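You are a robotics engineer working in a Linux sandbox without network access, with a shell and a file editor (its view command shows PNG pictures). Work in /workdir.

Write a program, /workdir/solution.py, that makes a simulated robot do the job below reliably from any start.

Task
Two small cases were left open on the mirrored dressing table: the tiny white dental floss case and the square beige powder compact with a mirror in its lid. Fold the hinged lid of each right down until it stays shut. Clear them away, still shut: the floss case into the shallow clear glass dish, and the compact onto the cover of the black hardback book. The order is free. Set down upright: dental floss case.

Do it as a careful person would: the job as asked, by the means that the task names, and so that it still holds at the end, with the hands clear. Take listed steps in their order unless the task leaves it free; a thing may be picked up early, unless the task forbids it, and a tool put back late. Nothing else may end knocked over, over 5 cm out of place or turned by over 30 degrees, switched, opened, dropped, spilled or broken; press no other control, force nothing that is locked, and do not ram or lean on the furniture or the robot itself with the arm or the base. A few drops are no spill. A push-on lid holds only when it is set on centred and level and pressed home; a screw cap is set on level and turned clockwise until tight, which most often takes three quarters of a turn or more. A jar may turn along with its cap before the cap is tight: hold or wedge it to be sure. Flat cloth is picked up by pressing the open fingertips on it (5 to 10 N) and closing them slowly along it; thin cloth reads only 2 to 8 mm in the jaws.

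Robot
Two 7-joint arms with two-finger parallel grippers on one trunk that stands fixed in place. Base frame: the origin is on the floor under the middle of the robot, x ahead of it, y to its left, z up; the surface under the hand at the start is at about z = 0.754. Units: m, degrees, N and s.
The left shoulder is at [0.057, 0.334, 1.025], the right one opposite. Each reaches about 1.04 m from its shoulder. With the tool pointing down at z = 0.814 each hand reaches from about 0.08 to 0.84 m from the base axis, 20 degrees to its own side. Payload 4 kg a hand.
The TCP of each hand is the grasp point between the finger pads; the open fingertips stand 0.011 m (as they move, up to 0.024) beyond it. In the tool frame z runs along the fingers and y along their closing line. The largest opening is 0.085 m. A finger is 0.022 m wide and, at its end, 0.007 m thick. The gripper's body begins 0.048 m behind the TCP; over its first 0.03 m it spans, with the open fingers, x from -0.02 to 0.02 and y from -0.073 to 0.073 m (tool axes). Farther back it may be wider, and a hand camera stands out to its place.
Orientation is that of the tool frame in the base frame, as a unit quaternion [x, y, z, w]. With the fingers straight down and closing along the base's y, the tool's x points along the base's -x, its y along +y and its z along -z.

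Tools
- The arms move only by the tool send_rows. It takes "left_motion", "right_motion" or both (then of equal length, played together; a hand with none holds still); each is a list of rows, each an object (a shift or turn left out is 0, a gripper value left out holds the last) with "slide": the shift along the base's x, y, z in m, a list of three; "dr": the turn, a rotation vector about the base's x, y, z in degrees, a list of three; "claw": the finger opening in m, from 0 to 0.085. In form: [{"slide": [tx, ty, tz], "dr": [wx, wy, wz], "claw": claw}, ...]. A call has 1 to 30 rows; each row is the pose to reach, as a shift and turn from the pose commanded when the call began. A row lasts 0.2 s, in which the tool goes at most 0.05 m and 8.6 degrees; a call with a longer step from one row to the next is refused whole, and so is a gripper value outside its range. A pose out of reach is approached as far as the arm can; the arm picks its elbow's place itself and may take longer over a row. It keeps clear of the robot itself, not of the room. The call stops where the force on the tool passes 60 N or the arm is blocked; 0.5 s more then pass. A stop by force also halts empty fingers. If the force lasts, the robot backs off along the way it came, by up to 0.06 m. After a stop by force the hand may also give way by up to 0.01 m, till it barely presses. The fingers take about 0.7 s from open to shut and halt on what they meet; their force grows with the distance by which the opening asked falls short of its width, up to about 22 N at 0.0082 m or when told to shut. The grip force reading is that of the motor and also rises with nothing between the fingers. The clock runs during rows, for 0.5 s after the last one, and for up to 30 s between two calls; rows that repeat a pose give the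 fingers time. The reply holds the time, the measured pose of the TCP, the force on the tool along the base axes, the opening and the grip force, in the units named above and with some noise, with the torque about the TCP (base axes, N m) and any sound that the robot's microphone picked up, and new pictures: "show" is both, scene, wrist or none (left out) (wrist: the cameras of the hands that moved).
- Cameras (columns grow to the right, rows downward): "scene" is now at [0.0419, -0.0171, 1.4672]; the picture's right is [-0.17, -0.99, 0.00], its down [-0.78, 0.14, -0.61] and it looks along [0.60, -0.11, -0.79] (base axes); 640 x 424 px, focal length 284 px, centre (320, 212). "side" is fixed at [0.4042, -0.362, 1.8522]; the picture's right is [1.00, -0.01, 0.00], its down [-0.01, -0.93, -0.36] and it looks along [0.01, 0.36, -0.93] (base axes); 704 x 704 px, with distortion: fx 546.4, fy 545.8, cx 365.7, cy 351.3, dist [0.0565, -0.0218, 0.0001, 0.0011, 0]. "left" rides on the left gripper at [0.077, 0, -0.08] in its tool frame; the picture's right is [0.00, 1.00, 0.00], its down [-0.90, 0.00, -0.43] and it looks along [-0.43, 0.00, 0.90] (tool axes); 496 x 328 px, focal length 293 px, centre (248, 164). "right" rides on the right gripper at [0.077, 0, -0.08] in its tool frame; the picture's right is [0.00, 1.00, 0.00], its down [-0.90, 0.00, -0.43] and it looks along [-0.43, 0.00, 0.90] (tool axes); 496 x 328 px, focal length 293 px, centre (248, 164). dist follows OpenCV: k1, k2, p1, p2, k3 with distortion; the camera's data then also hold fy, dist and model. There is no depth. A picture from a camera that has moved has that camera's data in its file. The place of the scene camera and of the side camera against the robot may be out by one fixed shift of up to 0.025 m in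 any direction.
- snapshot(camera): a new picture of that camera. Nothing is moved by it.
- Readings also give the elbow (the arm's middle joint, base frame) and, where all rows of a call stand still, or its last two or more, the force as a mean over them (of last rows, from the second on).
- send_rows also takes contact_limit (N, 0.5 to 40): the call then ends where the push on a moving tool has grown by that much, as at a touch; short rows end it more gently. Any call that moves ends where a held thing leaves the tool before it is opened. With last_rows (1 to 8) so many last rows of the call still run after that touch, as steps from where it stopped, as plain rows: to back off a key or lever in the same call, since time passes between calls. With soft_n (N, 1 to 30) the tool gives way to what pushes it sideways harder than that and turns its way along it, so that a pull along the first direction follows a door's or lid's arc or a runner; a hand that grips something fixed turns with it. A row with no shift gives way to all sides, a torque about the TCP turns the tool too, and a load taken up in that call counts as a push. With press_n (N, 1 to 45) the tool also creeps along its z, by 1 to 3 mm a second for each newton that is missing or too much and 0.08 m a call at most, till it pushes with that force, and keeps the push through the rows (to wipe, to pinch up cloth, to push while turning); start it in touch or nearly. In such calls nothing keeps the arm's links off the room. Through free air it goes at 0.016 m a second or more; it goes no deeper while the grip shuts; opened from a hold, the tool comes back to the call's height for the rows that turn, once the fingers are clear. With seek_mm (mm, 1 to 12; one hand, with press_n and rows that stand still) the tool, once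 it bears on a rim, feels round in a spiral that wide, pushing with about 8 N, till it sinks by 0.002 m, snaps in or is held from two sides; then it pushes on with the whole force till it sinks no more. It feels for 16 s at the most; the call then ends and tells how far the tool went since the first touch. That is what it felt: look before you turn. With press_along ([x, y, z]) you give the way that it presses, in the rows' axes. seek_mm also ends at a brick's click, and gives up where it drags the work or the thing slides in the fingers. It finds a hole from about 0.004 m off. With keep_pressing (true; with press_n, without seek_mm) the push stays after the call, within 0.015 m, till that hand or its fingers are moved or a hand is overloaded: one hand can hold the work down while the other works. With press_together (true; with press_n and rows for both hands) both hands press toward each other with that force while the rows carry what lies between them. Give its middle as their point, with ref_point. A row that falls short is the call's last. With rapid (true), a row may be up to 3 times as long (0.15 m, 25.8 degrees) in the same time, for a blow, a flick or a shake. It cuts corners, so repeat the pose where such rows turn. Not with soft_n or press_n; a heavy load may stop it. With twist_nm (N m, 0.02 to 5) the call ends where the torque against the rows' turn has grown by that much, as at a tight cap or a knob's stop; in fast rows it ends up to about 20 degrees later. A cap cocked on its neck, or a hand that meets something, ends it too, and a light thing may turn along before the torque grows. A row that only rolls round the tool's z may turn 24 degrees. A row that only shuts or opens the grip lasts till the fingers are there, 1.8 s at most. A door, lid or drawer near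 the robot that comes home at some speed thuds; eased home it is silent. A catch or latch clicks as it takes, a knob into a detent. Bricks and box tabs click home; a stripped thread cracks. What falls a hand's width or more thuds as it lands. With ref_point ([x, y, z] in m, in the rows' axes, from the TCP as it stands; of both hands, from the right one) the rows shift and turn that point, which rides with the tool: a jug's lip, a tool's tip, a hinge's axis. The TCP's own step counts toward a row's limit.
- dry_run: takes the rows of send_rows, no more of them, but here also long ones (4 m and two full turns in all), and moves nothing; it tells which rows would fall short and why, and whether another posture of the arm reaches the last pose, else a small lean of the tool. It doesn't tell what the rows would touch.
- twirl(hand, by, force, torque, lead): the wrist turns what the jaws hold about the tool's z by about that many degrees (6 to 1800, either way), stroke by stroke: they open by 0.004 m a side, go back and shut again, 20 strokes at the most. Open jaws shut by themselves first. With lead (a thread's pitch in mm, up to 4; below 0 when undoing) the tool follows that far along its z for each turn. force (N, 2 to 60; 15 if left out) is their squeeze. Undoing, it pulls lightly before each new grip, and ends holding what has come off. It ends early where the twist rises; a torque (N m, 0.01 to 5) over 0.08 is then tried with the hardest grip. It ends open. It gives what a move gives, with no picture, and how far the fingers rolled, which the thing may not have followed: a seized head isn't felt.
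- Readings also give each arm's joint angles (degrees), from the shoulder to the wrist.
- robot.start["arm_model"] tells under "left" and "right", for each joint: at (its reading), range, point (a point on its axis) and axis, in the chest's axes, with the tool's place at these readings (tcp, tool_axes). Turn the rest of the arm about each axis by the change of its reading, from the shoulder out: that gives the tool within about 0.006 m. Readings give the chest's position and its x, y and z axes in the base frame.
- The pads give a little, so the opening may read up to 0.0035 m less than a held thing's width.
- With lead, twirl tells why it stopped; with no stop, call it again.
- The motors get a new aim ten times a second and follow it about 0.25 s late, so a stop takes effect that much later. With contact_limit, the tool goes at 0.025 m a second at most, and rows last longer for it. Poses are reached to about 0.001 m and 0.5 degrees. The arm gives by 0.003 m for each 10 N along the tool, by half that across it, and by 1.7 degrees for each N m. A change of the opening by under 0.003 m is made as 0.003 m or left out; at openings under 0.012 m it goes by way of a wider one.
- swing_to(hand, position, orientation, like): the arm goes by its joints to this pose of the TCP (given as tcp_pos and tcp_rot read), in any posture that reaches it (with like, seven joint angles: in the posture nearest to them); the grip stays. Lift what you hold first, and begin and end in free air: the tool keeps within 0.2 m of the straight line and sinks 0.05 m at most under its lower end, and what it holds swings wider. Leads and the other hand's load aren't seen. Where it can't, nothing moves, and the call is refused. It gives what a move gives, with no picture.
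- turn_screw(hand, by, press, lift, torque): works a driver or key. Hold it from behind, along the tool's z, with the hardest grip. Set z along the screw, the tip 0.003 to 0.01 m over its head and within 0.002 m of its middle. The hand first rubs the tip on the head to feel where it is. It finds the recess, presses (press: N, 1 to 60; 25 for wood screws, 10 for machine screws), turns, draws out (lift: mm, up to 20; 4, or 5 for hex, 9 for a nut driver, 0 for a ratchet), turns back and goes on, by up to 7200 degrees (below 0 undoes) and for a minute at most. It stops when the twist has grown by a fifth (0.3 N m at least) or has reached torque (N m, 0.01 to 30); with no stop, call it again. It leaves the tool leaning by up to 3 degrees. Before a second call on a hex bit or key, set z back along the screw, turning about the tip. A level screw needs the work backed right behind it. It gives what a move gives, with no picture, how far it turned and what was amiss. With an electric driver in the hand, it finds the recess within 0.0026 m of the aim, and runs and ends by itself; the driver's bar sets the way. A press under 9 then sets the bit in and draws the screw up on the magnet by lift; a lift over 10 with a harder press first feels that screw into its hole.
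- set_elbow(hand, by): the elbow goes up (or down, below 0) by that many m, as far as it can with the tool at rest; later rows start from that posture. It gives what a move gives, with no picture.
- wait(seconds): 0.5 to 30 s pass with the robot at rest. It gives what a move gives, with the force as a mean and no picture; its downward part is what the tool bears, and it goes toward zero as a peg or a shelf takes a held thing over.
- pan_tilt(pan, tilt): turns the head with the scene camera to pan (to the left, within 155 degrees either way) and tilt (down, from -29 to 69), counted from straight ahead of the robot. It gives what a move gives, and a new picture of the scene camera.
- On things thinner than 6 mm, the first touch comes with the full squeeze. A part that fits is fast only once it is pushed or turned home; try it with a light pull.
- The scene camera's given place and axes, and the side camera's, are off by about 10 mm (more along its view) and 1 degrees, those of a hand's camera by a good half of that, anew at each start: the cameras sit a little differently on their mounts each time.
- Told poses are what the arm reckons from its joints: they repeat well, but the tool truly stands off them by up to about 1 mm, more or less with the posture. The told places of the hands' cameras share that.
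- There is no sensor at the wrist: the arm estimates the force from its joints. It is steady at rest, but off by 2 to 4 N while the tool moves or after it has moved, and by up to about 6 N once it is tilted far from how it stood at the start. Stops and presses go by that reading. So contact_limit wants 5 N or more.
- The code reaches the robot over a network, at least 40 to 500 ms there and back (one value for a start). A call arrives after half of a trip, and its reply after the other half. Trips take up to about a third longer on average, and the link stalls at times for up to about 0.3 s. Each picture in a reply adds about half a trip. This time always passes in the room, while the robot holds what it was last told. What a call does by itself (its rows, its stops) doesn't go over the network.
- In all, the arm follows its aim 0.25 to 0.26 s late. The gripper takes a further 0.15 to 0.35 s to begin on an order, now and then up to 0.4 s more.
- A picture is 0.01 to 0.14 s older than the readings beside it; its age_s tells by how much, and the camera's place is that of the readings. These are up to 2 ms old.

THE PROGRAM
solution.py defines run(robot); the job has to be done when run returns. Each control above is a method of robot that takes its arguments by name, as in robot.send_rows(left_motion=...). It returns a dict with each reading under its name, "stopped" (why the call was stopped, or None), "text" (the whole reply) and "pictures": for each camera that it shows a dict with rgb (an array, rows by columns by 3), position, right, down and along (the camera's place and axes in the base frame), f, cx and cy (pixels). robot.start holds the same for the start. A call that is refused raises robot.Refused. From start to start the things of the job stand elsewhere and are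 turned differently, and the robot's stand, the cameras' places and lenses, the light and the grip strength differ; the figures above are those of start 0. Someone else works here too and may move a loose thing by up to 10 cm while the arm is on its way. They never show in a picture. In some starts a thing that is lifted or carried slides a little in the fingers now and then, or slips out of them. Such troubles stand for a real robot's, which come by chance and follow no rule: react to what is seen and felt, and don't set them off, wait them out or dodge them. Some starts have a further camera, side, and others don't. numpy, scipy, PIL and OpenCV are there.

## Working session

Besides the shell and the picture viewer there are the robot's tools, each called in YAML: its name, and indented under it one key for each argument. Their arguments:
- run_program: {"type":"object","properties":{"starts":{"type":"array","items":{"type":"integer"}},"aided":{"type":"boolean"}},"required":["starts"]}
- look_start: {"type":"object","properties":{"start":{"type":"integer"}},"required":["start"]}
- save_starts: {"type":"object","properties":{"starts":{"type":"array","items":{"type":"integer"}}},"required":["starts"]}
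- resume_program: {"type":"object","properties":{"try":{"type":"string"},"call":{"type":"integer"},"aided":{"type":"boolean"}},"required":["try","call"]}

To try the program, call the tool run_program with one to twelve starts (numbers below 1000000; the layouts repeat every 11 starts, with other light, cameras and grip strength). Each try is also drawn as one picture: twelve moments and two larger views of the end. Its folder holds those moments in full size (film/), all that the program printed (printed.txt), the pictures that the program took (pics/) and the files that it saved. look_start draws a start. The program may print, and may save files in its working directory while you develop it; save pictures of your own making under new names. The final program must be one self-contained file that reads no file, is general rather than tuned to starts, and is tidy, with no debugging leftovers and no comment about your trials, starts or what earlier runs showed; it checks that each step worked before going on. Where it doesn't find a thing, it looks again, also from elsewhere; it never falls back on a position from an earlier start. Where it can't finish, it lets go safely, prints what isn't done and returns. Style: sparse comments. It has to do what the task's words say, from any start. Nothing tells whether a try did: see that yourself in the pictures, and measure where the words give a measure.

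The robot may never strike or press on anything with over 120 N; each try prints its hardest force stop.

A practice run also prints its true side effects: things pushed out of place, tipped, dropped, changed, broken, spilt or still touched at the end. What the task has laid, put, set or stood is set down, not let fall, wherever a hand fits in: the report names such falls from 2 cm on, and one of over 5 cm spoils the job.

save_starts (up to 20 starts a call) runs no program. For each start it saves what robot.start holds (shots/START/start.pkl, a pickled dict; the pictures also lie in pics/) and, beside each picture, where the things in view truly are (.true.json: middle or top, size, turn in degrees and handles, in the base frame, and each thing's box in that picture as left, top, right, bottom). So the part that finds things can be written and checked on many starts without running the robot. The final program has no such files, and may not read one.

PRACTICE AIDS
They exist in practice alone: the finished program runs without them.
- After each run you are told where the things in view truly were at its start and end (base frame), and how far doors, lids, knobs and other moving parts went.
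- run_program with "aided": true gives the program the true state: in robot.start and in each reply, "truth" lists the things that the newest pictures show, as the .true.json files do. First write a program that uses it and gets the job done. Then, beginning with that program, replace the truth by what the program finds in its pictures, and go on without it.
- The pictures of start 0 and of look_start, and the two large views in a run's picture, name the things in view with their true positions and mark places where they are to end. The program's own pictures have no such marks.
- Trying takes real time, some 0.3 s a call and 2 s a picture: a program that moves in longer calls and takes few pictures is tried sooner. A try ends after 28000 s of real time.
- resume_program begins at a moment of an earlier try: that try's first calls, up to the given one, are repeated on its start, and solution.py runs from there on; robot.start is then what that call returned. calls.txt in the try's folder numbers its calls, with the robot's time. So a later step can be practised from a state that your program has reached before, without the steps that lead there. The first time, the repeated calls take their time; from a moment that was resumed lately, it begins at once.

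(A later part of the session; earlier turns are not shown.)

```bash
cd /workdir && wc -l main.py && sed -n 1,330p main.py
```

```text
863 main.py
"""Shuts the floss case and the powder compact, and clears them into the dish and onto the book."""
from collections import namedtuple
from functools import lru_cache
from itertools import product

import cv2
import numpy as np
from scipy.ndimage import maximum_filter1d
from scipy.optimize import least_squares
from scipy.spatial.transform import Rotation as Rot

UP = np.array([0.0, 0.0, 1.0])
LEVEL = Rot.identity()
DOWN = Rot.from_quat([0, 1, 0, 0])
CAMERA_AT, CAMERA_WAY = np.array([0.077, 0, -0.08]), np.array([-0.43, 0, 0.9])
WIDE = 0.085
SHUT, FALLEN = 0, -1
LID_ANGLES = (SHUT, *range(30, 121, 10))


class Setback(Exception):
    """A step did not turn out as planned."""


def spin(heading):
    return Rot.from_euler("z", heading, degrees=True)


def tilt(angle):
    return Rot.from_euler("y", angle, degrees=True)


def aim(yaw, pitch=0.0):
    return spin(yaw) * tilt(pitch) * DOWN


def yaw_of(turn):
    x, y, _ = turn.apply([0, 1, 0])
    return np.degrees(np.arctan2(-x, y))


def wrap(angle, period=360):
    return (angle + period / 2) % period - period / 2


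def tip_length(opening):
    return np.interp(opening, [0, 0.015, 0.034, 0.05, 0.068, WIDE], [0.0237, 0.024, 0.0229, 0.0207, 0.0166, 0.0107])


def hand_boxes(opening):
    """Boxes (two corners, tool frame) round the hand; the first four are the fingers."""
    gap, knuckle = opening / 2, 0.064 + 0.11 * opening
    finger = [((-0.011, gap, -0.015), (0.011, gap + 0.009, tip_length(opening))), ((-0.016, gap, -0.04), (0.016, gap + 0.028, -0.012))]
    body = [((-0.02, -knuckle, -0.09), (0.02, knuckle, -0.04)), ((-0.04, -0.04, -0.25), (0.04, 0.04, -0.078)),
            ((0.04, -0.02, -0.14), (0.097, 0.02, -0.06))]
    return np.sort(np.vstack([finger, np.array(finger) * [1, -1, 1], body]), axis=1)


# Pictures

class View:
    """A hand camera's picture; `mount` is that camera's shared shift and turn error."""

    def __init__(self, pic, mount, screens=()):
        self.rgb = np.ascontiguousarray(pic["rgb"])
        self.told_at = np.array(pic["position"], float)
        self.told_axes = np.array([pic["right"], pic["down"], pic["along"]], float).T
        self.f = np.array([pic["f"], pic.get("fy", pic["f"])], float)
        self.c = np.array([pic["cx"], pic["cy"]], float) - 0.5
        if "dist" in pic:
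            k = np.array([[self.f[0], 0, self.c[0]], [0, self.f[1], self.c[1]], [0, 0, 1]])
            self.rgb = cv2.undistort(self.rgb, k, np.array(pic["dist"], float))
        self.mount, self.screens, self.cache = mount, screens, {}

    def pose(self, mount=None):
        m = self.mount if mount is None else mount
        return self.told_at + self.told_axes @ m[:3], self.told_axes @ cv2.Rodrigues(m[3:])[0]

    def project(self, points):
        at, axes = self.pose()
        q = (points - at) @ axes
        return q[..., :2] / np.maximum(q[..., 2:], 1e-3) * self.f + self.c

    def rays(self, pixels, mount):
        d = np.column_stack([(pixels - self.c) / self.f, np.ones(len(pixels))])
        return d / np.linalg.norm(d, axis=1, keepdims=True) @ self.pose(mount)[1].T

    def clear(self):
        """1 where neither the fingers nor what they hold is in the way."""
        mask = np.ones(self.rgb.shape[:2], np.float32)
        for corners in self.screens:
            cv2.fillConvexPoly(mask, cv2.convexHull(np.clip(self.project(corners), -5000, 5000).astype(np.int32)), 0)
        return cv2.erode(mask, np.ones((7, 7), np.uint8))

    def edges(self, blur):
        """Edge direction as a doubled angle, of length 1 on any clear edge, and the clear mask."""
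        if "edges" not in self.cache:
            img = cv2.GaussianBlur(self.rgb.astype(np.float32), (0, 0), 0.7)
            gx, gy = cv2.Scharr(img, -1, 1, 0) / 32, cv2.Scharr(img, -1, 0, 1) / 32
            xx, yy, xy = (gx * gx).sum(2), (gy * gy).sum(2), (gx * gy).sum(2)
            peak = cv2.dilate(xx + yy, np.ones((3, 3), np.uint8)) + np.median(xx + yy) + 10
            self.cache["edges"] = np.dstack([(yy - xx) / peak, -2 * xy / peak, np.ones_like(xx)]) * self.clear()[..., None]
        if blur not in self.cache:
            self.cache[blur] = cv2.GaussianBlur(self.cache["edges"], (0, 0), blur) if blur else self.cache["edges"]
        return self.cache[blur]

    def features(self):
        """SIFT features, taken from the picture as it would look from straight above."""
        if "sift" not in self.cache:
            middle = self.told_at + self.told_axes[:, 2] * 0.3 / -self.told_axes[2, 2]
            steps = np.arange(-0.33, 0.33, 0.001)
            plane = middle + np.stack([*np.meshgrid(steps, steps), np.zeros((len(steps),) * 2)], -1)
            uv = self.project(plane).astype(np.float32)
            grey = cv2.createCLAHE(2.0, (4, 4)).apply(cv2.cvtColor(self.rgb, cv2.COLOR_RGB2GRAY))
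            flat = cv2.remap(grey, uv[..., 0], uv[..., 1], cv2.INTER_CUBIC, borderMode=cv2.BORDER_REPLICATE)
            inside = ((uv > 5) & (uv < np.array(grey.shape[::-1]) - 6)).all(-1).astype(np.uint8)
            sift = cv2.SIFT_create(contrastThreshold=0.025, enable_precise_upscale=True)
            found = sorted({(k.pt, k.size, k.octave) for k in sift.detect(flat, inside)})
            keys, looks = sift.compute(flat, [cv2.KeyPoint(*pt, size, 0, 0, octave) for pt, size, octave in found])
            offsets = np.array([(*k.pt, 0) for k in keys]).reshape(-1, 3) * 0.001 + [steps[0], steps[0], 0]
            self.cache["sift"] = self.project(middle + offsets), looks
        return self.cache["sift"]


def ray_gaps(pairs, mount):
    """By how many pixels the rays of matched features miss each other."""
    gaps = []
    for a, b, pa, pb in pairs:
        ra, rb = a.rays(pa, mount), b.rays(pb, mount)
        base = b.pose(mount)[0] - a.pose(mount)[0]
        na, nb = np.cross(base, ra), np.cross(base, rb)
        gaps.append(a.f[0] * (na * rb).sum(1) / np.sqrt((na ** 2 + nb ** 2).sum(1)))
    return np.concatenate(gaps)


def calibrate(views):
    """Fits the camera's mounting error to features seen from several turns of the wrist."""
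    mount, pairs = views[0].mount, []
    for i, a in enumerate(views):
        for b in views[:i]:
            (ka, da), (kb, db) = a.features(), b.features()
            if min(len(ka), len(kb)) < 10 or np.linalg.norm(a.told_at - b.told_at) < 0.03:
                continue
            good = [m for m, n in cv2.BFMatcher().knnMatch(da, db, k=2) if m.distance < 0.75 * n.distance]
            if not good:
                continue
            pa, pb = ka[[m.queryIdx for m in good]], kb[[m.trainIdx for m in good]]
            keep = (np.abs(ray_gaps([(a, b, pa, pb)], mount)) < 20) & (np.linalg.norm(pa - pb, axis=1) > 3)
            if keep.sum() >= 5:
                pairs.append((a, b, pa[keep], pb[keep]))
    if not pairs:
        return
    spread = np.array([0.005] * 3 + [0.01] * 3)

    def residuals(x, scale):
        gaps = ray_gaps(pairs, x * spread) / scale
        return np.concatenate([np.sign(gaps) * np.sqrt(np.log1p(gaps ** 2)), x])

    x = mount / spread
    for scale in (4.0, 1.5, 0.7):
        x = least_squares(residuals, x, max_nfev=15, args=(scale,)).x
    if (np.abs(ray_gaps(pairs, x * spread)) < 1).sum() >= 40:
        mount[:] = x * spread


# Finding things

# Rounds of a fit: the picture's blur, the share of the spread that is searched, and the number of trials.
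ROUGH = ((2.0, 1, 300), (1.0, 0.4, 120), (1.0, 0.15, 60))
FINE = ((2.0, 1, 600), (2.0, 0.45, 280), (1.0, 0.25, 240), (0, 0.12, 160), (0, 0.06, 80), (0, 0.03, 80))


class Shape:
    """The edges of boxes (turn, middle, size), circles (turn, middle, radius) and lines, as short strokes."""

    def __init__(self, step, boxes=(), circles=(), lines=()):
        self.step = step
        self.boxes = [(turn.as_matrix(), np.array(middle), np.array(size) / 2) for turn, middle, size in boxes]
        points, ways, lines = [], [], list(lines)
        for (turn, middle, half), axis, signs in product(self.boxes, range(3), product((1.0, -1.0), repeat=2)):
            lines.append([middle + turn @ (np.insert(signs, axis, end) * half) for end in (-1, 1)])
        for a, b in np.array(lines):
            for t in np.linspace(0, 1, int(np.linalg.norm(b - a) / step) + 2)[1:-1]:
                points.append(a + t * (b - a))
                ways.append((b - a) / np.linalg.norm(b - a))
        for turn, middle, radius in circles:
            for a in np.linspace(0, 2 * np.pi, int(2 * np.pi * radius / step), endpoint=False):
                points.append(middle + turn.apply([radius * np.cos(a), radius * np.sin(a), 0]))
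                ways.append(turn.apply([-np.sin(a), np.cos(a), 0]))
        self.points, self.ways = np.array(points, np.float32), np.array(ways, np.float32)

    def seen_from(self, eye):
        seen = np.ones(len(self.points), bool)
        for turn, middle, half in self.boxes:
            start, way = (self.points - middle) @ turn, (eye - self.points) @ turn + 1e-9
            a, b = (-half + 1e-4 - start) / way, (half - 1e-4 - start) / way
            seen &= np.maximum(np.minimum(a, b).max(1), 0) > np.maximum(a, b).min(1)
        return seen


def match(views, shape, poses, blur=0):
    """For poses (x, y, z, heading): the share of the shape's edges that the views show, and their length."""
    turns, hits, clear, whole = spin(poses[:, 3]).as_matrix(), 0, 0, 0
    for view in views:
        at, axes = view.pose()
        seen = shape.seen_from((at - poses[0, :3]) @ turns[0])
        if not seen.any():
            continue
        to_camera = (turns.transpose(0, 2, 1) @ axes).astype(np.float32)
        q = shape.points[seen] @ to_camera + ((poses[:, None, :3] - at) @ axes).astype(np.float32)
        way, depth = shape.ways[seen] @ to_camera, np.maximum(q[..., 2], 0.01)
        x, y = q[..., 0] / depth, q[..., 1] / depth
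        du, dv = way[..., 0] - x * way[..., 2], way[..., 1] - y * way[..., 2]
        (fx, fy), (cx, cy) = view.f.tolist(), view.c.tolist()
        edge = cv2.remap(view.edges(blur), x * fx + cx, y * fy + cy, cv2.INTER_LINEAR)
        length = np.sqrt(du * du + dv * dv + 1e-9)
        hits = hits + ((edge[..., 0] * (du * du - dv * dv) + edge[..., 1] * 2 * du * dv) / length).sum(1)
        clear, whole = clear + (edge[..., 2] * length).sum(1), whole + length.sum(1)
    counted = np.maximum(clear, 0.5 * whole)
    return hits / counted, counted * shape.step / len(views)


class Thing(namedtuple("Thing", "kind state pose score length")):
    """A fitted thing. A case's state is its lid's angle, with the heading from hinge to clasp, or FALLEN, with that from foot to lid."""

    @property
    def at(self):
        return self.pose[:3]

    @property
    def evidence(self):
        return self.score ** 3 * self.length

    def point(self, local):
        return self.at + spin(self.pose[3]).apply(local)

    def recast(self, state, turn):
        """Another reading of the same sight, which leaves the most striking part where it is."""
        heading, anchor = self.pose[3] + turn, getattr(self.kind, "anchor", lambda _: np.zeros(3))
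        return state, [*(self.point(anchor(self.state)) - spin(heading).apply(anchor(state))), heading]


def fit(views, kind, state, pose, spread, rounds=FINE):
    """Moves the shape within the spread until its edges lie on those of the pictures."""
    rng, best, shape = np.random.default_rng(0), np.array([pose], float), kind.shape(state)
    for blur, share, count in rounds:
        steps = rng.uniform(-1, 1, (len(best), count // len(best), 4)) * spread * share
        poses = np.vstack([best, (best[:, None] + steps).reshape(-1, 4)])
        scores, lengths = match(views, shape, poses, blur)
        order = np.argsort(-scores)[:4]
        best = poses[order]
    return Thing(kind, state, best[0], scores[order[0]], lengths[order[0]])


def patches(views, tint, size, area, levels, count):
    """Where a level rectangle of this tint stands out in all views, as (x, y, z, heading)."""
    cell = min(size) / 6
    xs, ys = np.arange(*area[0], cell), np.arange(*area[1], cell)
    reach = int(np.hypot(*size) / 2 / cell) + 4
    grid = np.mgrid[-reach:reach + 1, -reach:reach + 1].transpose(1, 2, 0) * cell
    tints = [np.where(view.clear() > 0, tint(*cv2.split(view.rgb.astype(np.float32))), np.nan) for view in views]
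    trials, maps = [], []
    for z in levels:
        plane = np.stack([*np.meshgrid(xs, ys, indexing="ij"), np.full((len(xs), len(ys)), z)], -1)
        layers = [cv2.remap(img, view.project(plane).astype(np.float32), None, cv2.INTER_LINEAR, borderValue=np.nan)
                  for view, img in zip(views, tints)]
        covered = np.isfinite(layers).sum(0) >= min(2, len(views))
        if not covered.any():
            continue
        common = np.fmin.reduce(layers)
        common = np.nan_to_num(common, nan=np.nanmedian(common))
        for heading in range(0, 90 if size[0] == size[1] else 180, 15):
            local = grid @ spin(heading).as_matrix()[:2, :2]
            out = (np.abs(local) - np.array(size) / 2) / cell
            band = (out.max(-1) > 0.3) & (out.max(-1) < 2.5)
            parts = [out.max(-1) < 0] + [band & (out.argmax(-1) == k) & (local[..., k] * s > 0) for k in (0, 1) for s in (1, -1)]
            inside, *around = [cv2.filter2D(common, -1, part / part.sum()) for part in parts]
            maps.append(np.where(covered, inside - (np.mean(around, 0) + np.max(around, 0)) / 2, 0))
            trials.append((z, heading))
    found = []
    if maps:
        best, which = np.max(maps, 0), np.argmax(maps, 0)
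        floor = 0.4 * best.max()
        while len(found) < count and best.max() > max(floor, 5):
            i, j = np.unravel_index(best.argmax(), best.shape)
            found.append(np.array([xs[i], ys[j], *trials[which[i, j]]]))
            best[max(i - 5, 0):i + 6, max(j - 5, 0):j + 6] = 0
    return found


def lid_frame(hinge, angle):
    return lambda offset, size: (tilt(-angle), hinge + tilt(-angle).apply(offset), size)


class Floss:
    name, least, distance = "floss case", 0.27, 0.24
    hinge, height = np.array([-0.0075, 0, 0.0213]), 0.0344
    spread = np.array([0.005, 0.005, 0.008, 12])
    states, turns = (*LID_ANGLES, FALLEN), range(0, 360, 90)

    @staticmethod
    @lru_cache(None)
    def shape(angle):
        if angle == FALLEN:
            seam = [([x, -0.016, 0.0155], [x, 0.016, 0.0155]) for x in (0.0033, 0.0049)]
            return Shape(0.002, [(LEVEL, [0, 0, 0.00775], [0.0344, 0.0338, 0.0155])], lines=seam)
        if angle == SHUT:
            return Shape(0.002, [(LEVEL, [0, 0, 0.0172], [0.0155, 0.0338, 0.0344])])
        return Shape(0.002, [(LEVEL, [0, 0, 0.01065], [0.0155, 0.0335, 0.0213]), (LEVEL, [0, 0, 0.0247], [0.007, 0.0235, 0.0055]),
                             lid_frame(Floss.hinge, angle)([0.0075, 0, 0.0065], [0.0155, 0.034, 0.013])])

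    @staticmethod
    def anchor(angle):
        return [0, 0, 0.009] if angle == FALLEN else Floss.hinge + tilt(-angle).apply([0.0075, 0, 0.0065])

    @staticmethod
    def guesses(views, area):
        def white(r, g, b):
            return np.clip(3 * b - 2 * g, 60, 255)

        for x, y, z, heading in patches(views, white, (0.014, 0.034), area, np.arange(0.775, 0.855, 0.014), 4):
            yield SHUT, [x, y, z - Floss.height, heading]
            for (angle, ahead), way in product(((100, 0.0167), (50, 0.007)), (heading, heading + 180)):
                yield angle, [*([x, y, z] + spin(way).apply([ahead, 0, -Floss.height])), way]
        for x, y, z, heading in patches(views, white, (0.034, 0.034), area, np.arange(0.77, 0.83, 0.012), 3):
            for way in range(0, 360, 90):
                yield FALLEN, [x, y, z - 0.0155, heading + way]
                yield 50, [x, y, z - 0.025, heading + way]
```

```bash
cd /workdir && sed -n 330,900p main.py
```

```text
class Compact:
    name, least, distance = "powder compact", 0.27, 0.29
    hinge, height = np.array([-0.034, 0, 0.011]), 0.0166
    spread = np.array([0.01, 0.01, 0.01, 14])
    states, turns = LID_ANGLES, range(0, 360, 90)

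    @staticmethod
    @lru_cache(None)
    def shape(angle):
        if angle == SHUT:
            return Shape(0.004, [(LEVEL, [0, 0, 0.0083], [0.0675, 0.0675, 0.014])])
        lid = lid_frame(Compact.hinge, angle)
        return Shape(0.004, [(LEVEL, [0, 0, 0.0055], [0.0675, 0.0675, 0.008]), lid([0.034, 0, 0.0028], [0.0675, 0.0675, 0.0038])],
                     [(LEVEL, [0, 0, 0.0115], 0.0267), lid([0.034, 0, 0], 0.0277)])

    @staticmethod
    def guesses(views, area):
        def beige(r, g, b):
            return np.clip(4 * r - 2 * g - b, 60, 400)

        for level in np.arange(0.77, 0.92, 0.014):
            for (x, y, z, _), heading in product(patches(views, beige, (0.07, 0.07), area, (level,), 2), np.arange(0, 90, 22.5)):
                yield SHUT, [x, y, z - Compact.height, heading]
                for way in Compact.turns:
                    yield 100, [x, y, z - Compact.hinge[2], heading + way]


class Dish:
    name, least, distance = "glass dish", 0.12, 0.26
    spread = np.array([0.005, 0.005, 0.012, 0])
    states = turns = (0,)

    @staticmethod
    @lru_cache(None)
    def shape(_):
        return Shape(0.005, circles=[(LEVEL, [0, 0, 0.001], 0.024), (LEVEL, [0, 0, -0.001], 0.028), (LEVEL, [0, 0, 0.03], 0.044)])

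    @staticmethod
    def guesses(views, area):
        places = np.array(list(product(np.arange(*area[0], 0.003), np.arange(*area[1], 0.003), (0.76, 0.78, 0.8, 0.82), (0,))))
        scores = np.concatenate([match(views, Dish.shape(0), part, 1.5)[0] for part in np.array_split(places, len(places) // 4000 + 1)])
        for _ in range(5):
            best = places[scores.argmax()]
            scores[np.linalg.norm(places[:, :2] - best[:2], axis=1) < 0.012] = -1
            yield 0, best


class Book:
    name, least, distance = "black book", 0.25, 0.31
    size = (0.139, 0.2)
    spread = np.array([0.02, 0.02, 0.02, 10])
    states = turns = (0,)

    @staticmethod
    @lru_cache(None)
    def shape(_):
        return Shape(0.006, [(LEVEL, [0, 0, -0.006], [*Book.size, 0.012])])

    @staticmethod
    def guesses(views, area):
        def black(r, g, b):
            return np.clip(r + b - 3 * g, -100, 0)

        for pose, z in product(patches(views, black, Book.size, area, (0.87,), 1), (0.85, 0.87, 0.89)):
            yield 0, [*pose[:2], z, pose[3]]


class BottleCap:
    name, least = "bottle", 0.25
    spread = np.array([0.005, 0.005, 0.012, 0])
    states = turns = (0,)

    @staticmethod
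    @lru_cache(None)
    def shape(_):
        return Shape(0.002, circles=[(LEVEL, [0, 0, 0], 0.0122)])

    @staticmethod
    def guesses(views, area):
        for z in np.arange(0.92, 0.98, 0.012):
            for pose in patches(views, lambda r, g, b: b - r, (0.022, 0.022), area, (z,), 2):
                yield 0, pose


class Step:
    """The edge of the raised part of the table that the dish stands on."""
    shape = Shape(0.005, lines=[([-0.1, 0, 0], [0.1, 0, 0])])


def find(views, kind, area, last=None):
    """The best fit of this kind of thing in the area, or None."""
    def merit(thing):
        turned_round = last and min(last.state, thing.state) > SHUT and abs(wrap(thing.pose[3] - last.pose[3])) > 120
        return thing.evidence * (0.6 if turned_round else 1)

    def best_of(guesses, spread):
        rough = sorted((fit(views, kind, state, pose, spread, ROUGH) for state, pose in guesses), key=merit)
        return max((fit(views, kind, thing.state, thing.pose, spread * 0.7) for thing in rough[-10:]), key=merit)

    some_states = {*kind.states[::4], kind.states[-1]}
    guesses = list(kind.guesses(views, area)) + [(state, last.pose) for state in some_states if last]
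    if not guesses:
        return None
    best = best_of(guesses, kind.spread)
    best = best_of([best.recast(state, turn) for state in some_states | {best.state} for turn in kind.turns], kind.spread)
    best = best_of([best.recast(state, 0) for state in kind.states], kind.spread / 2)
    best = fit(views, kind, best.state, best.pose, kind.spread / 3)
    if kind is Compact and last and best.state == SHUT:
        best.pose[3] = last.pose[3] + wrap(best.pose[3] - last.pose[3], 90)
    return best if best.score >= kind.least else None


def find_step(views, case, dish):
    """Where it is not seen, the step is taken to be right beside the case."""
    nearest = case.at[1] - 0.04
    poses = np.array([[0.6, y, dish.at[2], turn] for y in np.arange(nearest, dish.at[1] - 0.3, -0.0005) for turn in range(-6, 7)])
    scores = match(views, Step.shape, poses)[0] * (poses[:, 1] > dish.at[1] + 0.03)
    return Thing(Step, 0, poses[scores.argmax()] if scores.max() > 0.42 else np.array([0.6, nearest, dish.at[2], 0]), scores.max(), 0.2)


def bulk(thing):
    """Points on the outside of something that the hand has to keep off."""
    if thing.kind is Step:
        section = [(0, z) for z in np.arange(0, -0.05, -0.008)] + [(y, 0) for y in np.arange(-0.015, -0.1, -0.015)]
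        return thing.point([(x, y, z) for x in np.arange(-0.2, 0.15, 0.008) for y, z in section])
    if thing.kind is Book:
        steps = np.linspace(-0.55, 0.55, 15)
        return thing.point([(a * Book.size[0], b * Book.size[1], z) for a, b, z in product(steps, steps, (0, -0.03, -0.06))])
    rings = [(0.044, 0.031)] if thing.kind is Dish else [(0.013 if z > -0.025 else 0.023, z) for z in np.arange(0, -0.15, -0.008)]
    return np.vstack([thing.point(spin(np.arange(0, 360, 10)).apply([radius, 0, z])) for radius, z in rings])


# The arm

class Hand:
    def __init__(self, robot, side, home, posture, yaws, cruise, clutter, surveys, area):
        self.robot, self.side, self.home, self.posture = robot, side, home, posture
        self.yaws, self.cruise, self.clutter, self.surveys, self.area = yaws, cruise, clutter, surveys, area
        self.outward = np.sign(home[1])
        self.mount, self.views, self.around, self.load = np.zeros(6), [], {}, None
        self.note(robot.start, True)

    def note(self, reply, adopt):
        self.reply, self.opening = reply, reply[self.side + "_grip_width"]
        self.true_at, self.true_turn = np.array(reply[self.side + "_tcp_pos"]), Rot.from_quat(reply[self.side + "_tcp_rot"])
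        if adopt:
            self.at, self.turn = self.true_at, self.true_turn

    def play(self, poses, claw=None, **options):
        """Runs through the poses; tells whether the last one was reached."""
        for first in range(0, len(poses), 30):
            rows = [{"slide": (at - self.at).tolist(), "dr": (turn * self.turn.inv()).as_rotvec(degrees=True).tolist(),
                     **({} if claw is None else {"claw": claw})} for at, turn in poses[first:first + 30]]
            reply = self.robot.send_rows(**{self.side + "_motion": rows}, **options)
            self.at, self.turn = poses[first:first + 30][-1]
            self.note(reply, False)
            astray = np.linalg.norm(self.at - self.true_at) > 0.006 or (self.turn * self.true_turn.inv()).magnitude() > np.radians(2.5)
            if reply["stopped"] or astray:
                self.note(reply, True)
            if self.load is not None and self.opening < self.load[1, 1] - self.load[0, 1] - 0.008:
                self.load = None
                raise Setback("it slipped out of the fingers")
            if reply["stopped"] or astray:
                return False
        return True

    def line(self, start, goal, step=0.04):
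        """Poses between two poses, turning the way that the wrist can go."""
        middle = aim(np.mean(self.yaws))
        a, b = ((turn * middle.inv()).as_rotvec(degrees=True) for turn in (start[1], goal[1]))
        count = int(max(1, np.ceil(np.linalg.norm(goal[0] - start[0]) / step), np.ceil(np.linalg.norm(b - a) / 8)))
        return [(start[0] + (goal[0] - start[0]) * t, Rot.from_rotvec(a + (b - a) * t, degrees=True) * middle)
                for t in np.linspace(0, 1, count + 1)[1:]]

    def move(self, *goals, step=0.04, rest=0, **options):
        poses = [(self.at, self.turn)]
        for goal in goals:
            poses += self.line(poses[-1], goal, step)
        return self.play(poses[1:] + poses[-1:] * rest, **options)

    def must_move(self, *goals, **options):
        if not self.move(*goals, **options):
            raise Setback("the arm did not get there")

    def travel(self, at, turn, height, **options):
        """Goes up to at least that height, across and down again."""
        height = max(height, min(at[2], self.at[2]))
        start, end = (np.array([*p[:2], max(p[2], height)]) for p in (self.at, at))
        goals = [(start, self.turn)] * bool(start[2] > self.at[2]) + [(end, turn)] + [(at, turn)] * bool(end[2] > at[2])
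        self.must_move(*goals, rest=1, **options)

    def feel(self, at, limit, step=0.003):
        """Goes towards the place until it is stopped twice at one spot; tells whether it was."""
        for _ in range(4):
            before = self.true_at
            if self.move((at, self.turn), step=step, contact_limit=limit):
                return False
            if np.linalg.norm(self.true_at - before) < 0.002:
                break
        return True

    def set_claw(self, opening):
        self.play([(self.at, self.turn)] * 2, claw=opening)

    def view(self):
        """The picture of the last move if it took one, else a new one."""
        if self.side not in self.reply.get("pictures", {}):
            self.play([(self.at, self.turn)], show="wrist")
        boxes = list(hand_boxes(self.opening)[:4]) + ([] if self.load is None else [self.load])
        screens = [self.true_at + self.true_turn.apply(list(product(*box.T))) for box in boxes]
        return View(self.reply["pictures"][self.side], self.mount, screens)

    def look(self, sights):
        """Pictures from sights (target, distance, yaw, pitch); the first ones also calibrate the camera."""
        views = []
        for target, distance, yaw, pitch in sights:
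            turn = aim(yaw, pitch)
            at = np.array(target) - turn.apply(CAMERA_WAY * distance + CAMERA_AT)
            at[2] = max(at[2], self.cruise)
            try:
                self.travel(at, turn, self.cruise, show="wrist", claw=WIDE if self.load is None else None)
            except Setback:
                if self.reply["stopped"]:
                    raise
            views.append(self.view())
        if len(self.views) < 9:
            self.views += views
            calibrate(self.views)
        return views

    def facing(self, heading, period):
        """The yaws within the wrist's range that line up with the heading."""
        return np.arange(self.yaws[0] + (heading - self.yaws[0]) % period, self.yaws[1], period)

    def clearances(self, places, turn, opening):
        """The gap between the hand, with its load, and the things around, at each of these places."""
        boxes = np.array(list(hand_boxes(opening)) + ([] if self.load is None else [self.load]))
        points = np.vstack([bulk(thing) for thing in self.around.values()] + [[[0, 0, 0]]])
        axes = turn.as_matrix()
        local = (points @ axes - (np.array(places) @ axes)[:, None])[:, :, None]
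        out = np.maximum(boxes[:, 0] - local, local - boxes[:, 1])
        return (np.linalg.norm(np.maximum(out, 0), axis=3) + np.minimum(out.max(3), 0)).min((1, 2))

    def choose(self, plans, opening):
        """Of plans (drawback, poses), the one that best keeps off the things around, also on the way down."""
        rated = []
        for drawback, poses in plans:
            gaps = [self.clearances(poses[0][0] + np.outer(np.arange(0, 0.12, 0.02), UP), poses[0][1], opening).min()]
            gaps += [self.clearances([at], turn, opening)[0] for at, turn in poses[::-3]]
            if min(gaps) > 0:
                rated.append((min(*gaps, 0.015) - drawback, poses))
        if not rated:
            raise Setback("there is no room for the hand")
        return max(rated, key=lambda plan: plan[0])[1]

    def rise(self, height):
        if self.at[2] < height:
            self.move((np.array([*self.at[:2], height]), self.turn))

    def go_home(self):
        self.rise(self.home[2])
        if self.at[0] > 0.47:
            self.move((np.array([0.47, *self.at[1:]]), self.turn))
        turn = aim(self.outward * 30)
        try:
            self.note(self.robot.swing_to(hand=self.side, position=self.home, orientation=turn.as_quat().tolist(), like=self.posture), True)
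        except self.robot.Refused:
            self.move((np.array(self.home), turn))


# The job

def close_look(hand, kind, at):
    angles = [(10, -5), (30, -18), (58, -10)] if at[0] > 0.68 else [(8, 6), (50, 20), (95, 6)]
    if abs(yaw_of(hand.turn)) > 50:
        angles.reverse()
    return hand.look([(at + UP * 0.02, kind.distance, hand.outward * yaw, pitch) for yaw, pitch in angles])


def near(at, reach):
    return [(at[0] - reach, at[0] + reach), (at[1] - reach, at[1] + reach)]


def locate(hand, kind, last):
    """Looks closely where the thing last was; if it is gone, searches the table from other places."""
    for shift in (None, (0, 0), (0.04, 0.08), (-0.04, -0.08)):
        if shift:
            views = hand.look([(np.add(target, [*shift, 0]), *rest) for target, *rest in hand.surveys])
            last = find(views, kind, hand.area)
        for _ in range(2):
            if last:
                before, last = last, find(close_look(hand, kind, last.at), kind, near(last.at, 0.2 if kind is Book else 0.13), last)
                if last and np.linalg.norm(last.at - before.at) < 0.05:
                    return last
    return None


def still_there(hand, thing):
    reach = thing.kind.spread
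    now = fit([hand.view()], thing.kind, thing.state, thing.pose, reach * [1, 1, 0, 1])
    return (now.score > 0.8 * thing.kind.least and np.linalg.norm(now.at - thing.at) < 0.7 * reach[0]
            and abs(now.pose[3] - thing.pose[3]) <= 0.6 * reach[3])


def hover(hand, case, at, turn, opening):
    hand.travel(at, turn, hand.cruise, claw=opening, show="wrist")
    if not still_there(hand, case):
        raise Setback("it is no longer where it was")


def come_down(hand, case, at):
    """Lowers the fingers beside the case, and makes sure that it has not been moved meanwhile."""
    if hand.feel(at, 7, step=0.005) and hand.true_at[2] > at[2] + 0.005:
        raise Setback("something is in the way")
    if not still_there(hand, case):
        raise Setback("it is no longer where it was")


def fold_floss(hand, case):
    """Holds the lid by its ends and swings it about the hinge, by up to half of the way."""
    sweep = case.state + 6 if case.state < 65 else case.state / 2 + 2
    offset = np.array([-0.003 if case.state >= 65 else 0.003, 0, 0.008 + tip_length(0.034)])
    plans = []
    for yaw in hand.facing(case.pose[3], 180):
        poses = []
        for share in np.sin(np.linspace(0, np.pi / 2, 31)):
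            lean = tilt(sweep * (share - 0.5))
            at = case.point(Floss.hinge + lean.apply(offset) + [0.0015 * share, 0, -0.0005 * (share > 0)])
            poses.append((at, spin(case.pose[3]) * lean * aim(yaw - case.pose[3])))
        plans.append((abs(yaw + 80) * 1e-5, poses))
    (at, turn), *swing = hand.choose(plans, 0.048)
    hover(hand, case, at + UP * 0.025, turn, 0.048)
    come_down(hand, case, at)
    hand.set_claw(0.0)
    gripped = abs(hand.opening - 0.034) < 0.004
    if gripped:
        hand.play(swing)
    hand.set_claw(0.048)
    if not gripped:
        raise Setback("the lid was not gripped")


def fold_compact(hand, case):
    """Draws the shut fingertips from behind the lid along its arc, and eases it home."""
    plans = []
    for across, yaw in product((0, 0.014, -0.014, 0.027, -0.027), hand.facing(case.pose[3], 90)):
        half = 0.011 if abs(wrap(yaw - case.pose[3], 180)) < 45 else 0.0075
        poses = [(case.point(Compact.hinge + tilt(-angle).apply([0.059, across, 0.008]) + [-half, 0, tip_length(0)]), aim(yaw))
                 for angle in np.arange(case.state + 6, 7, -4)]
        plans.append((abs(across) * 0.1 + abs(yaw - 40) * 2e-5, poses))
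    (at, turn), *arc = hand.choose(plans, 0)
    hover(hand, case, at + UP * 0.025, turn, 0.0)
    come_down(hand, case, at)
    if not hand.play(arc):
        raise Setback("the lid did not give way")
    hand.feel(np.array([*hand.at[:2], case.at[2] + Compact.height + tip_length(0) - 0.006]), 6, step=0.001)


Grip = namedtuple("Grip", "size opening lean tips")
ON_COMPACT = Grip((0.068, 0.068, 0.0166), WIDE, -15, (0, 0, 0.0055))
ON_FLOSS = Grip((0.034, 0.015, 0.0344), 0.03, 0, (0, 0, 0.008))
ON_FALLEN = Grip((0.034, 0.034, 0.0155), 0.05, 0, (0, 0, 0.004))
BEFORE_RIGHTING = Grip((0.034, 0.034, 0.0155), 0.05, 55, (-0.0057, 0, 0.012))
AFTER_RIGHTING = Grip((0.0155, 0.034, 0.0344), 0.05, -35, (-0.0042, 0, 0.0115))


def holding(grip, at, yaw):
    """The tool's pose when it holds a case that rests at that place."""
    turn = aim(yaw, grip.lean)
    return at + spin(yaw).apply(grip.tips) - turn.apply([0, 0, tip_length(grip.size[1])]), turn


def press_down(hand, case, height, yaw):
    """Presses on the case with the shut fingertips, which brings the lid home; gives the case with its level as felt."""
    top = case.at + UP * (height + tip_length(0))
    hover(hand, case, top + UP * 0.015, aim(yaw), 0.0)
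    touched = hand.feel(top - UP * 0.015, 10, step=0.002)
    error = hand.true_at[2] - top[2]
    hand.move((hand.at + UP * 0.025, hand.turn))
    if not touched or abs(error) > 0.006:
        raise Setback("the lid is not down")
    return case._replace(pose=case.pose + [0, 0, error, 0])


def pick_up(hand, case, grip, yaws):
    """Grips the case at the best of yaws (drawback, yaw); gives the place and the yaw that it had."""
    yaw = yaw_of(hand.choose([(drawback, [holding(grip, case.at, yaw)]) for drawback, yaw in yaws], grip.opening)[0][1])
    case = press_down(hand, case, grip.size[2], yaw)
    at, turn = holding(grip, case.at, yaw)
    hand.must_move((at + UP * (grip.size[2] + 0.015), turn), claw=grip.opening, rest=4)
    come_down(hand, case, at)
    hand.set_claw(0.0)
    if not -0.003 < hand.opening - grip.size[1] < 0.007:
        hand.set_claw(grip.opening)
        raise Setback("it was not gripped")
    corners = np.array(list(product((-0.5, 0.5), (-0.5, 0.5), (0, 1)))) * grip.size
    local = turn.inv().apply(case.at + spin(yaw).apply(corners) - at)
    hand.load = np.array([local.min(0), local.max(0)])
    return case.at, yaw


def carry(hand, at, turn):
    """Carries the load there as low as the things around allow, so that it could not fall far."""
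    levels = min(hand.at[2], at[2]) + np.arange(0, 0.25, 0.005)
    routes = []
    for bulge in (0, 0.04, 0.08, 0.12) if BottleCap in hand.around else (0,):
        places, turns = zip((hand.at, hand.turn), *hand.line((hand.at, hand.turn), (at, turn), 0.012))
        places = np.array(places)
        places[:, 1] += hand.outward * bulge * np.sin(np.linspace(0, np.pi, len(places)))
        heights = np.zeros(len(places))
        for i, (place, way) in enumerate(zip(places, turns)):
            tight = hand.clearances([[*place[:2], z] for z in levels], way, hand.opening) < 0.018
            heights[i] = max(levels[tight].max(initial=0) + 0.005, levels[0] + hand.clutter)
        heights[[0, -1]] = np.maximum(heights[[0, -1]], (hand.at[2] + 0.015, at[2]))
        heights = maximum_filter1d(heights, 3)
        places[:, 2] = np.minimum(np.maximum.accumulate(heights), np.maximum.accumulate(heights[::-1])[::-1])
        routes.append((heights.max() + 0.05 * bulge, list(zip(places, turns))))
    hand.must_move(*min(routes, key=lambda route: route[0])[1], step=0.025, rest=1, show="wrist")


def set_down(hand, grip, at, yaw):
    """Lowers the load till it rests, and only then lets go."""
    if not hand.feel(holding(grip, at, yaw)[0] - UP * 0.02, 6):
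        raise Setback("nothing is under it")
    hand.load = None
    hand.set_claw(grip.opening)


def put(hand, grip, at, yaw):
    carry(hand, *holding(grip, at + UP * 0.015, yaw))
    set_down(hand, grip, at, yaw)


def stand_up(hand, case, spot):
    """Lays the fallen case on the free spot with its lid towards the robot; from there, turns it upright."""
    amiss = wrap(180 - case.pose[3])
    if abs(amiss) > 20 or np.linalg.norm(case.at - spot) > 0.02:
        yaws = hand.facing(case.pose[3], 90)
        _, yaw = pick_up(hand, case, ON_FALLEN, [(abs(yaw + amiss / 2 + 90) * 1e-4, yaw) for yaw in yaws])
        put(hand, ON_FALLEN, spot, np.clip(yaw + amiss, -250, hand.yaws[1]))
    else:
        at, yaw = pick_up(hand, case, BEFORE_RIGHTING, [(0, -180 - amiss)])
        hand.must_move((hand.at + UP * 0.03, hand.turn), holding(AFTER_RIGHTING, at + UP * 0.03, -10), step=0.015)
        set_down(hand, AFTER_RIGHTING, at, -10)


def seat(goal):
    return goal.at + UP * 0.005 if goal.kind is Dish else goal.at + [-0.008, 0.015, 0]


def has_arrived(case, goal):
    offset = spin(-goal.pose[3]).apply(case.at - goal.at)
    if goal.kind is Dish:
        return np.hypot(*offset[:2]) < 0.015 and abs(offset[2] - 0.005) < 0.012
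    return (np.abs(offset[:2]) < np.array(Book.size) / 2 - 0.036).all() and abs(offset[2]) < 0.012


def deliver(hand, case, goal):
    grip, heading, period, last_yaw = (ON_FLOSS, case.pose[3] + 90, 180, -30) if case.kind is Floss else (ON_COMPACT, case.pose[3], 90, 15)
    yaws = [(abs(abs(yaw) - 40) * 2e-5 + abs(wrap(yaw - heading, 180)) * 4e-5, yaw) for yaw in hand.facing(heading, period)]
    origin = pick_up(hand, case, grip, yaws)
    try:
        for _ in range(3):
            carry(hand, *holding(grip, seat(goal) + UP * 0.03, last_yaw))
            if still_there(hand, goal):
                return set_down(hand, grip, seat(goal), last_yaw)
            goal = locate(hand, goal.kind, goal)
            if not goal:
                break
            hand.around[goal.kind] = goal
        raise Setback("its place was not found again")
    except Setback:
        if hand.load is not None:
            put(hand, grip, *origin)
        raise


def clear_away(hand, kind, goal_kind, fold):
    """Looks, takes the next step and looks again, till the case stands shut in its place. Tells what is amiss."""
    views = hand.look(hand.surveys)
    case, goal = find(views, kind, hand.area), find(views, goal_kind, hand.area)
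    goal = locate(hand, goal_kind, goal)
    case = case or locate(hand, kind, None)
    if not case:
        return "it was not found"
    spot = case.at
    if kind is Compact:
        obstacle = find(views, BottleCap, hand.area)
    else:
        obstacle = goal and find_step(views, case, goal)
    hand.around = {thing.kind: thing for thing in (goal, obstacle) if thing}
    trouble = "it was not shut and put in its place"
    for _ in range(16):
        try:
            case = locate(hand, kind, case)
            if not case:
                return "it was not found"
            if case.state == FALLEN:
                stand_up(hand, case, spot)
            elif case.state != SHUT:
                fold(hand, case)
            elif goal_kind not in hand.around:
                return f"the {goal_kind.name} was not found"
            elif has_arrived(case, hand.around[goal_kind]):
                return None
            else:
                deliver(hand, case, hand.around[goal_kind])
        except Setback as setback:
            trouble = str(setback)
        if np.linalg.norm(hand.at[:2] - case.at[:2]) > 0.04:
            case = case._replace(pose=np.array([*hand.at[:2], hand.at[2] - 0.04, case.pose[3]]))
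        hand.rise(hand.cruise)
    return trouble


def run(robot):
    right = Hand(robot, "right", [0.42, -0.22, 1.08], [-25, 20, -62, 88, 17, 85, 112], (-200, 0), 0.93, 0.024,
                 [([0.54, -0.10, 0.77], 0.36, 0, 0), ([0.54, -0.20, 0.77], 0.36, -40, 12), ([0.54, -0.18, 0.77], 0.36, -95, 0),
                  ([0.55, -0.44, 0.81], 0.34, -90, 0), ([0.55, -0.44, 0.81], 0.34, -45, 12), ([0.55, -0.44, 0.81], 0.34, -6, 6)],
                 [(0.38, 0.8), (-0.68, 0.2)])
    left = Hand(robot, "left", [0.42, 0.32, 1.08], [-30, 18, -50, 88, 15, 83, 130], (-45, 190), 0.995, 0.06,
                [([0.54, 0.35, 0.81], 0.36, 4, 0), ([0.58, 0.35, 0.81], 0.36, 45, 10), ([0.56, 0.35, 0.81], 0.36, 95, 0),
                 ([0.74, 0.38, 0.88], 0.33, 50, -10), ([0.74, 0.38, 0.88], 0.33, 10, -10)],
                [(0.36, 0.95), (0.05, 0.7)])
    for hand in (left, right):
        hand.go_home()
    for hand, kind, goal_kind, fold in ((right, Floss, Dish, fold_floss), (left, Compact, Book, fold_compact)):
        try:
            trouble = clear_away(hand, kind, goal_kind, fold)
        except (Setback, robot.Refused) as error:
            trouble = str(error)
        print(f"Not done with the {kind.name}: {trouble}." if trouble else f"The {kind.name} is shut and in its place.")
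        hand.go_home()
```

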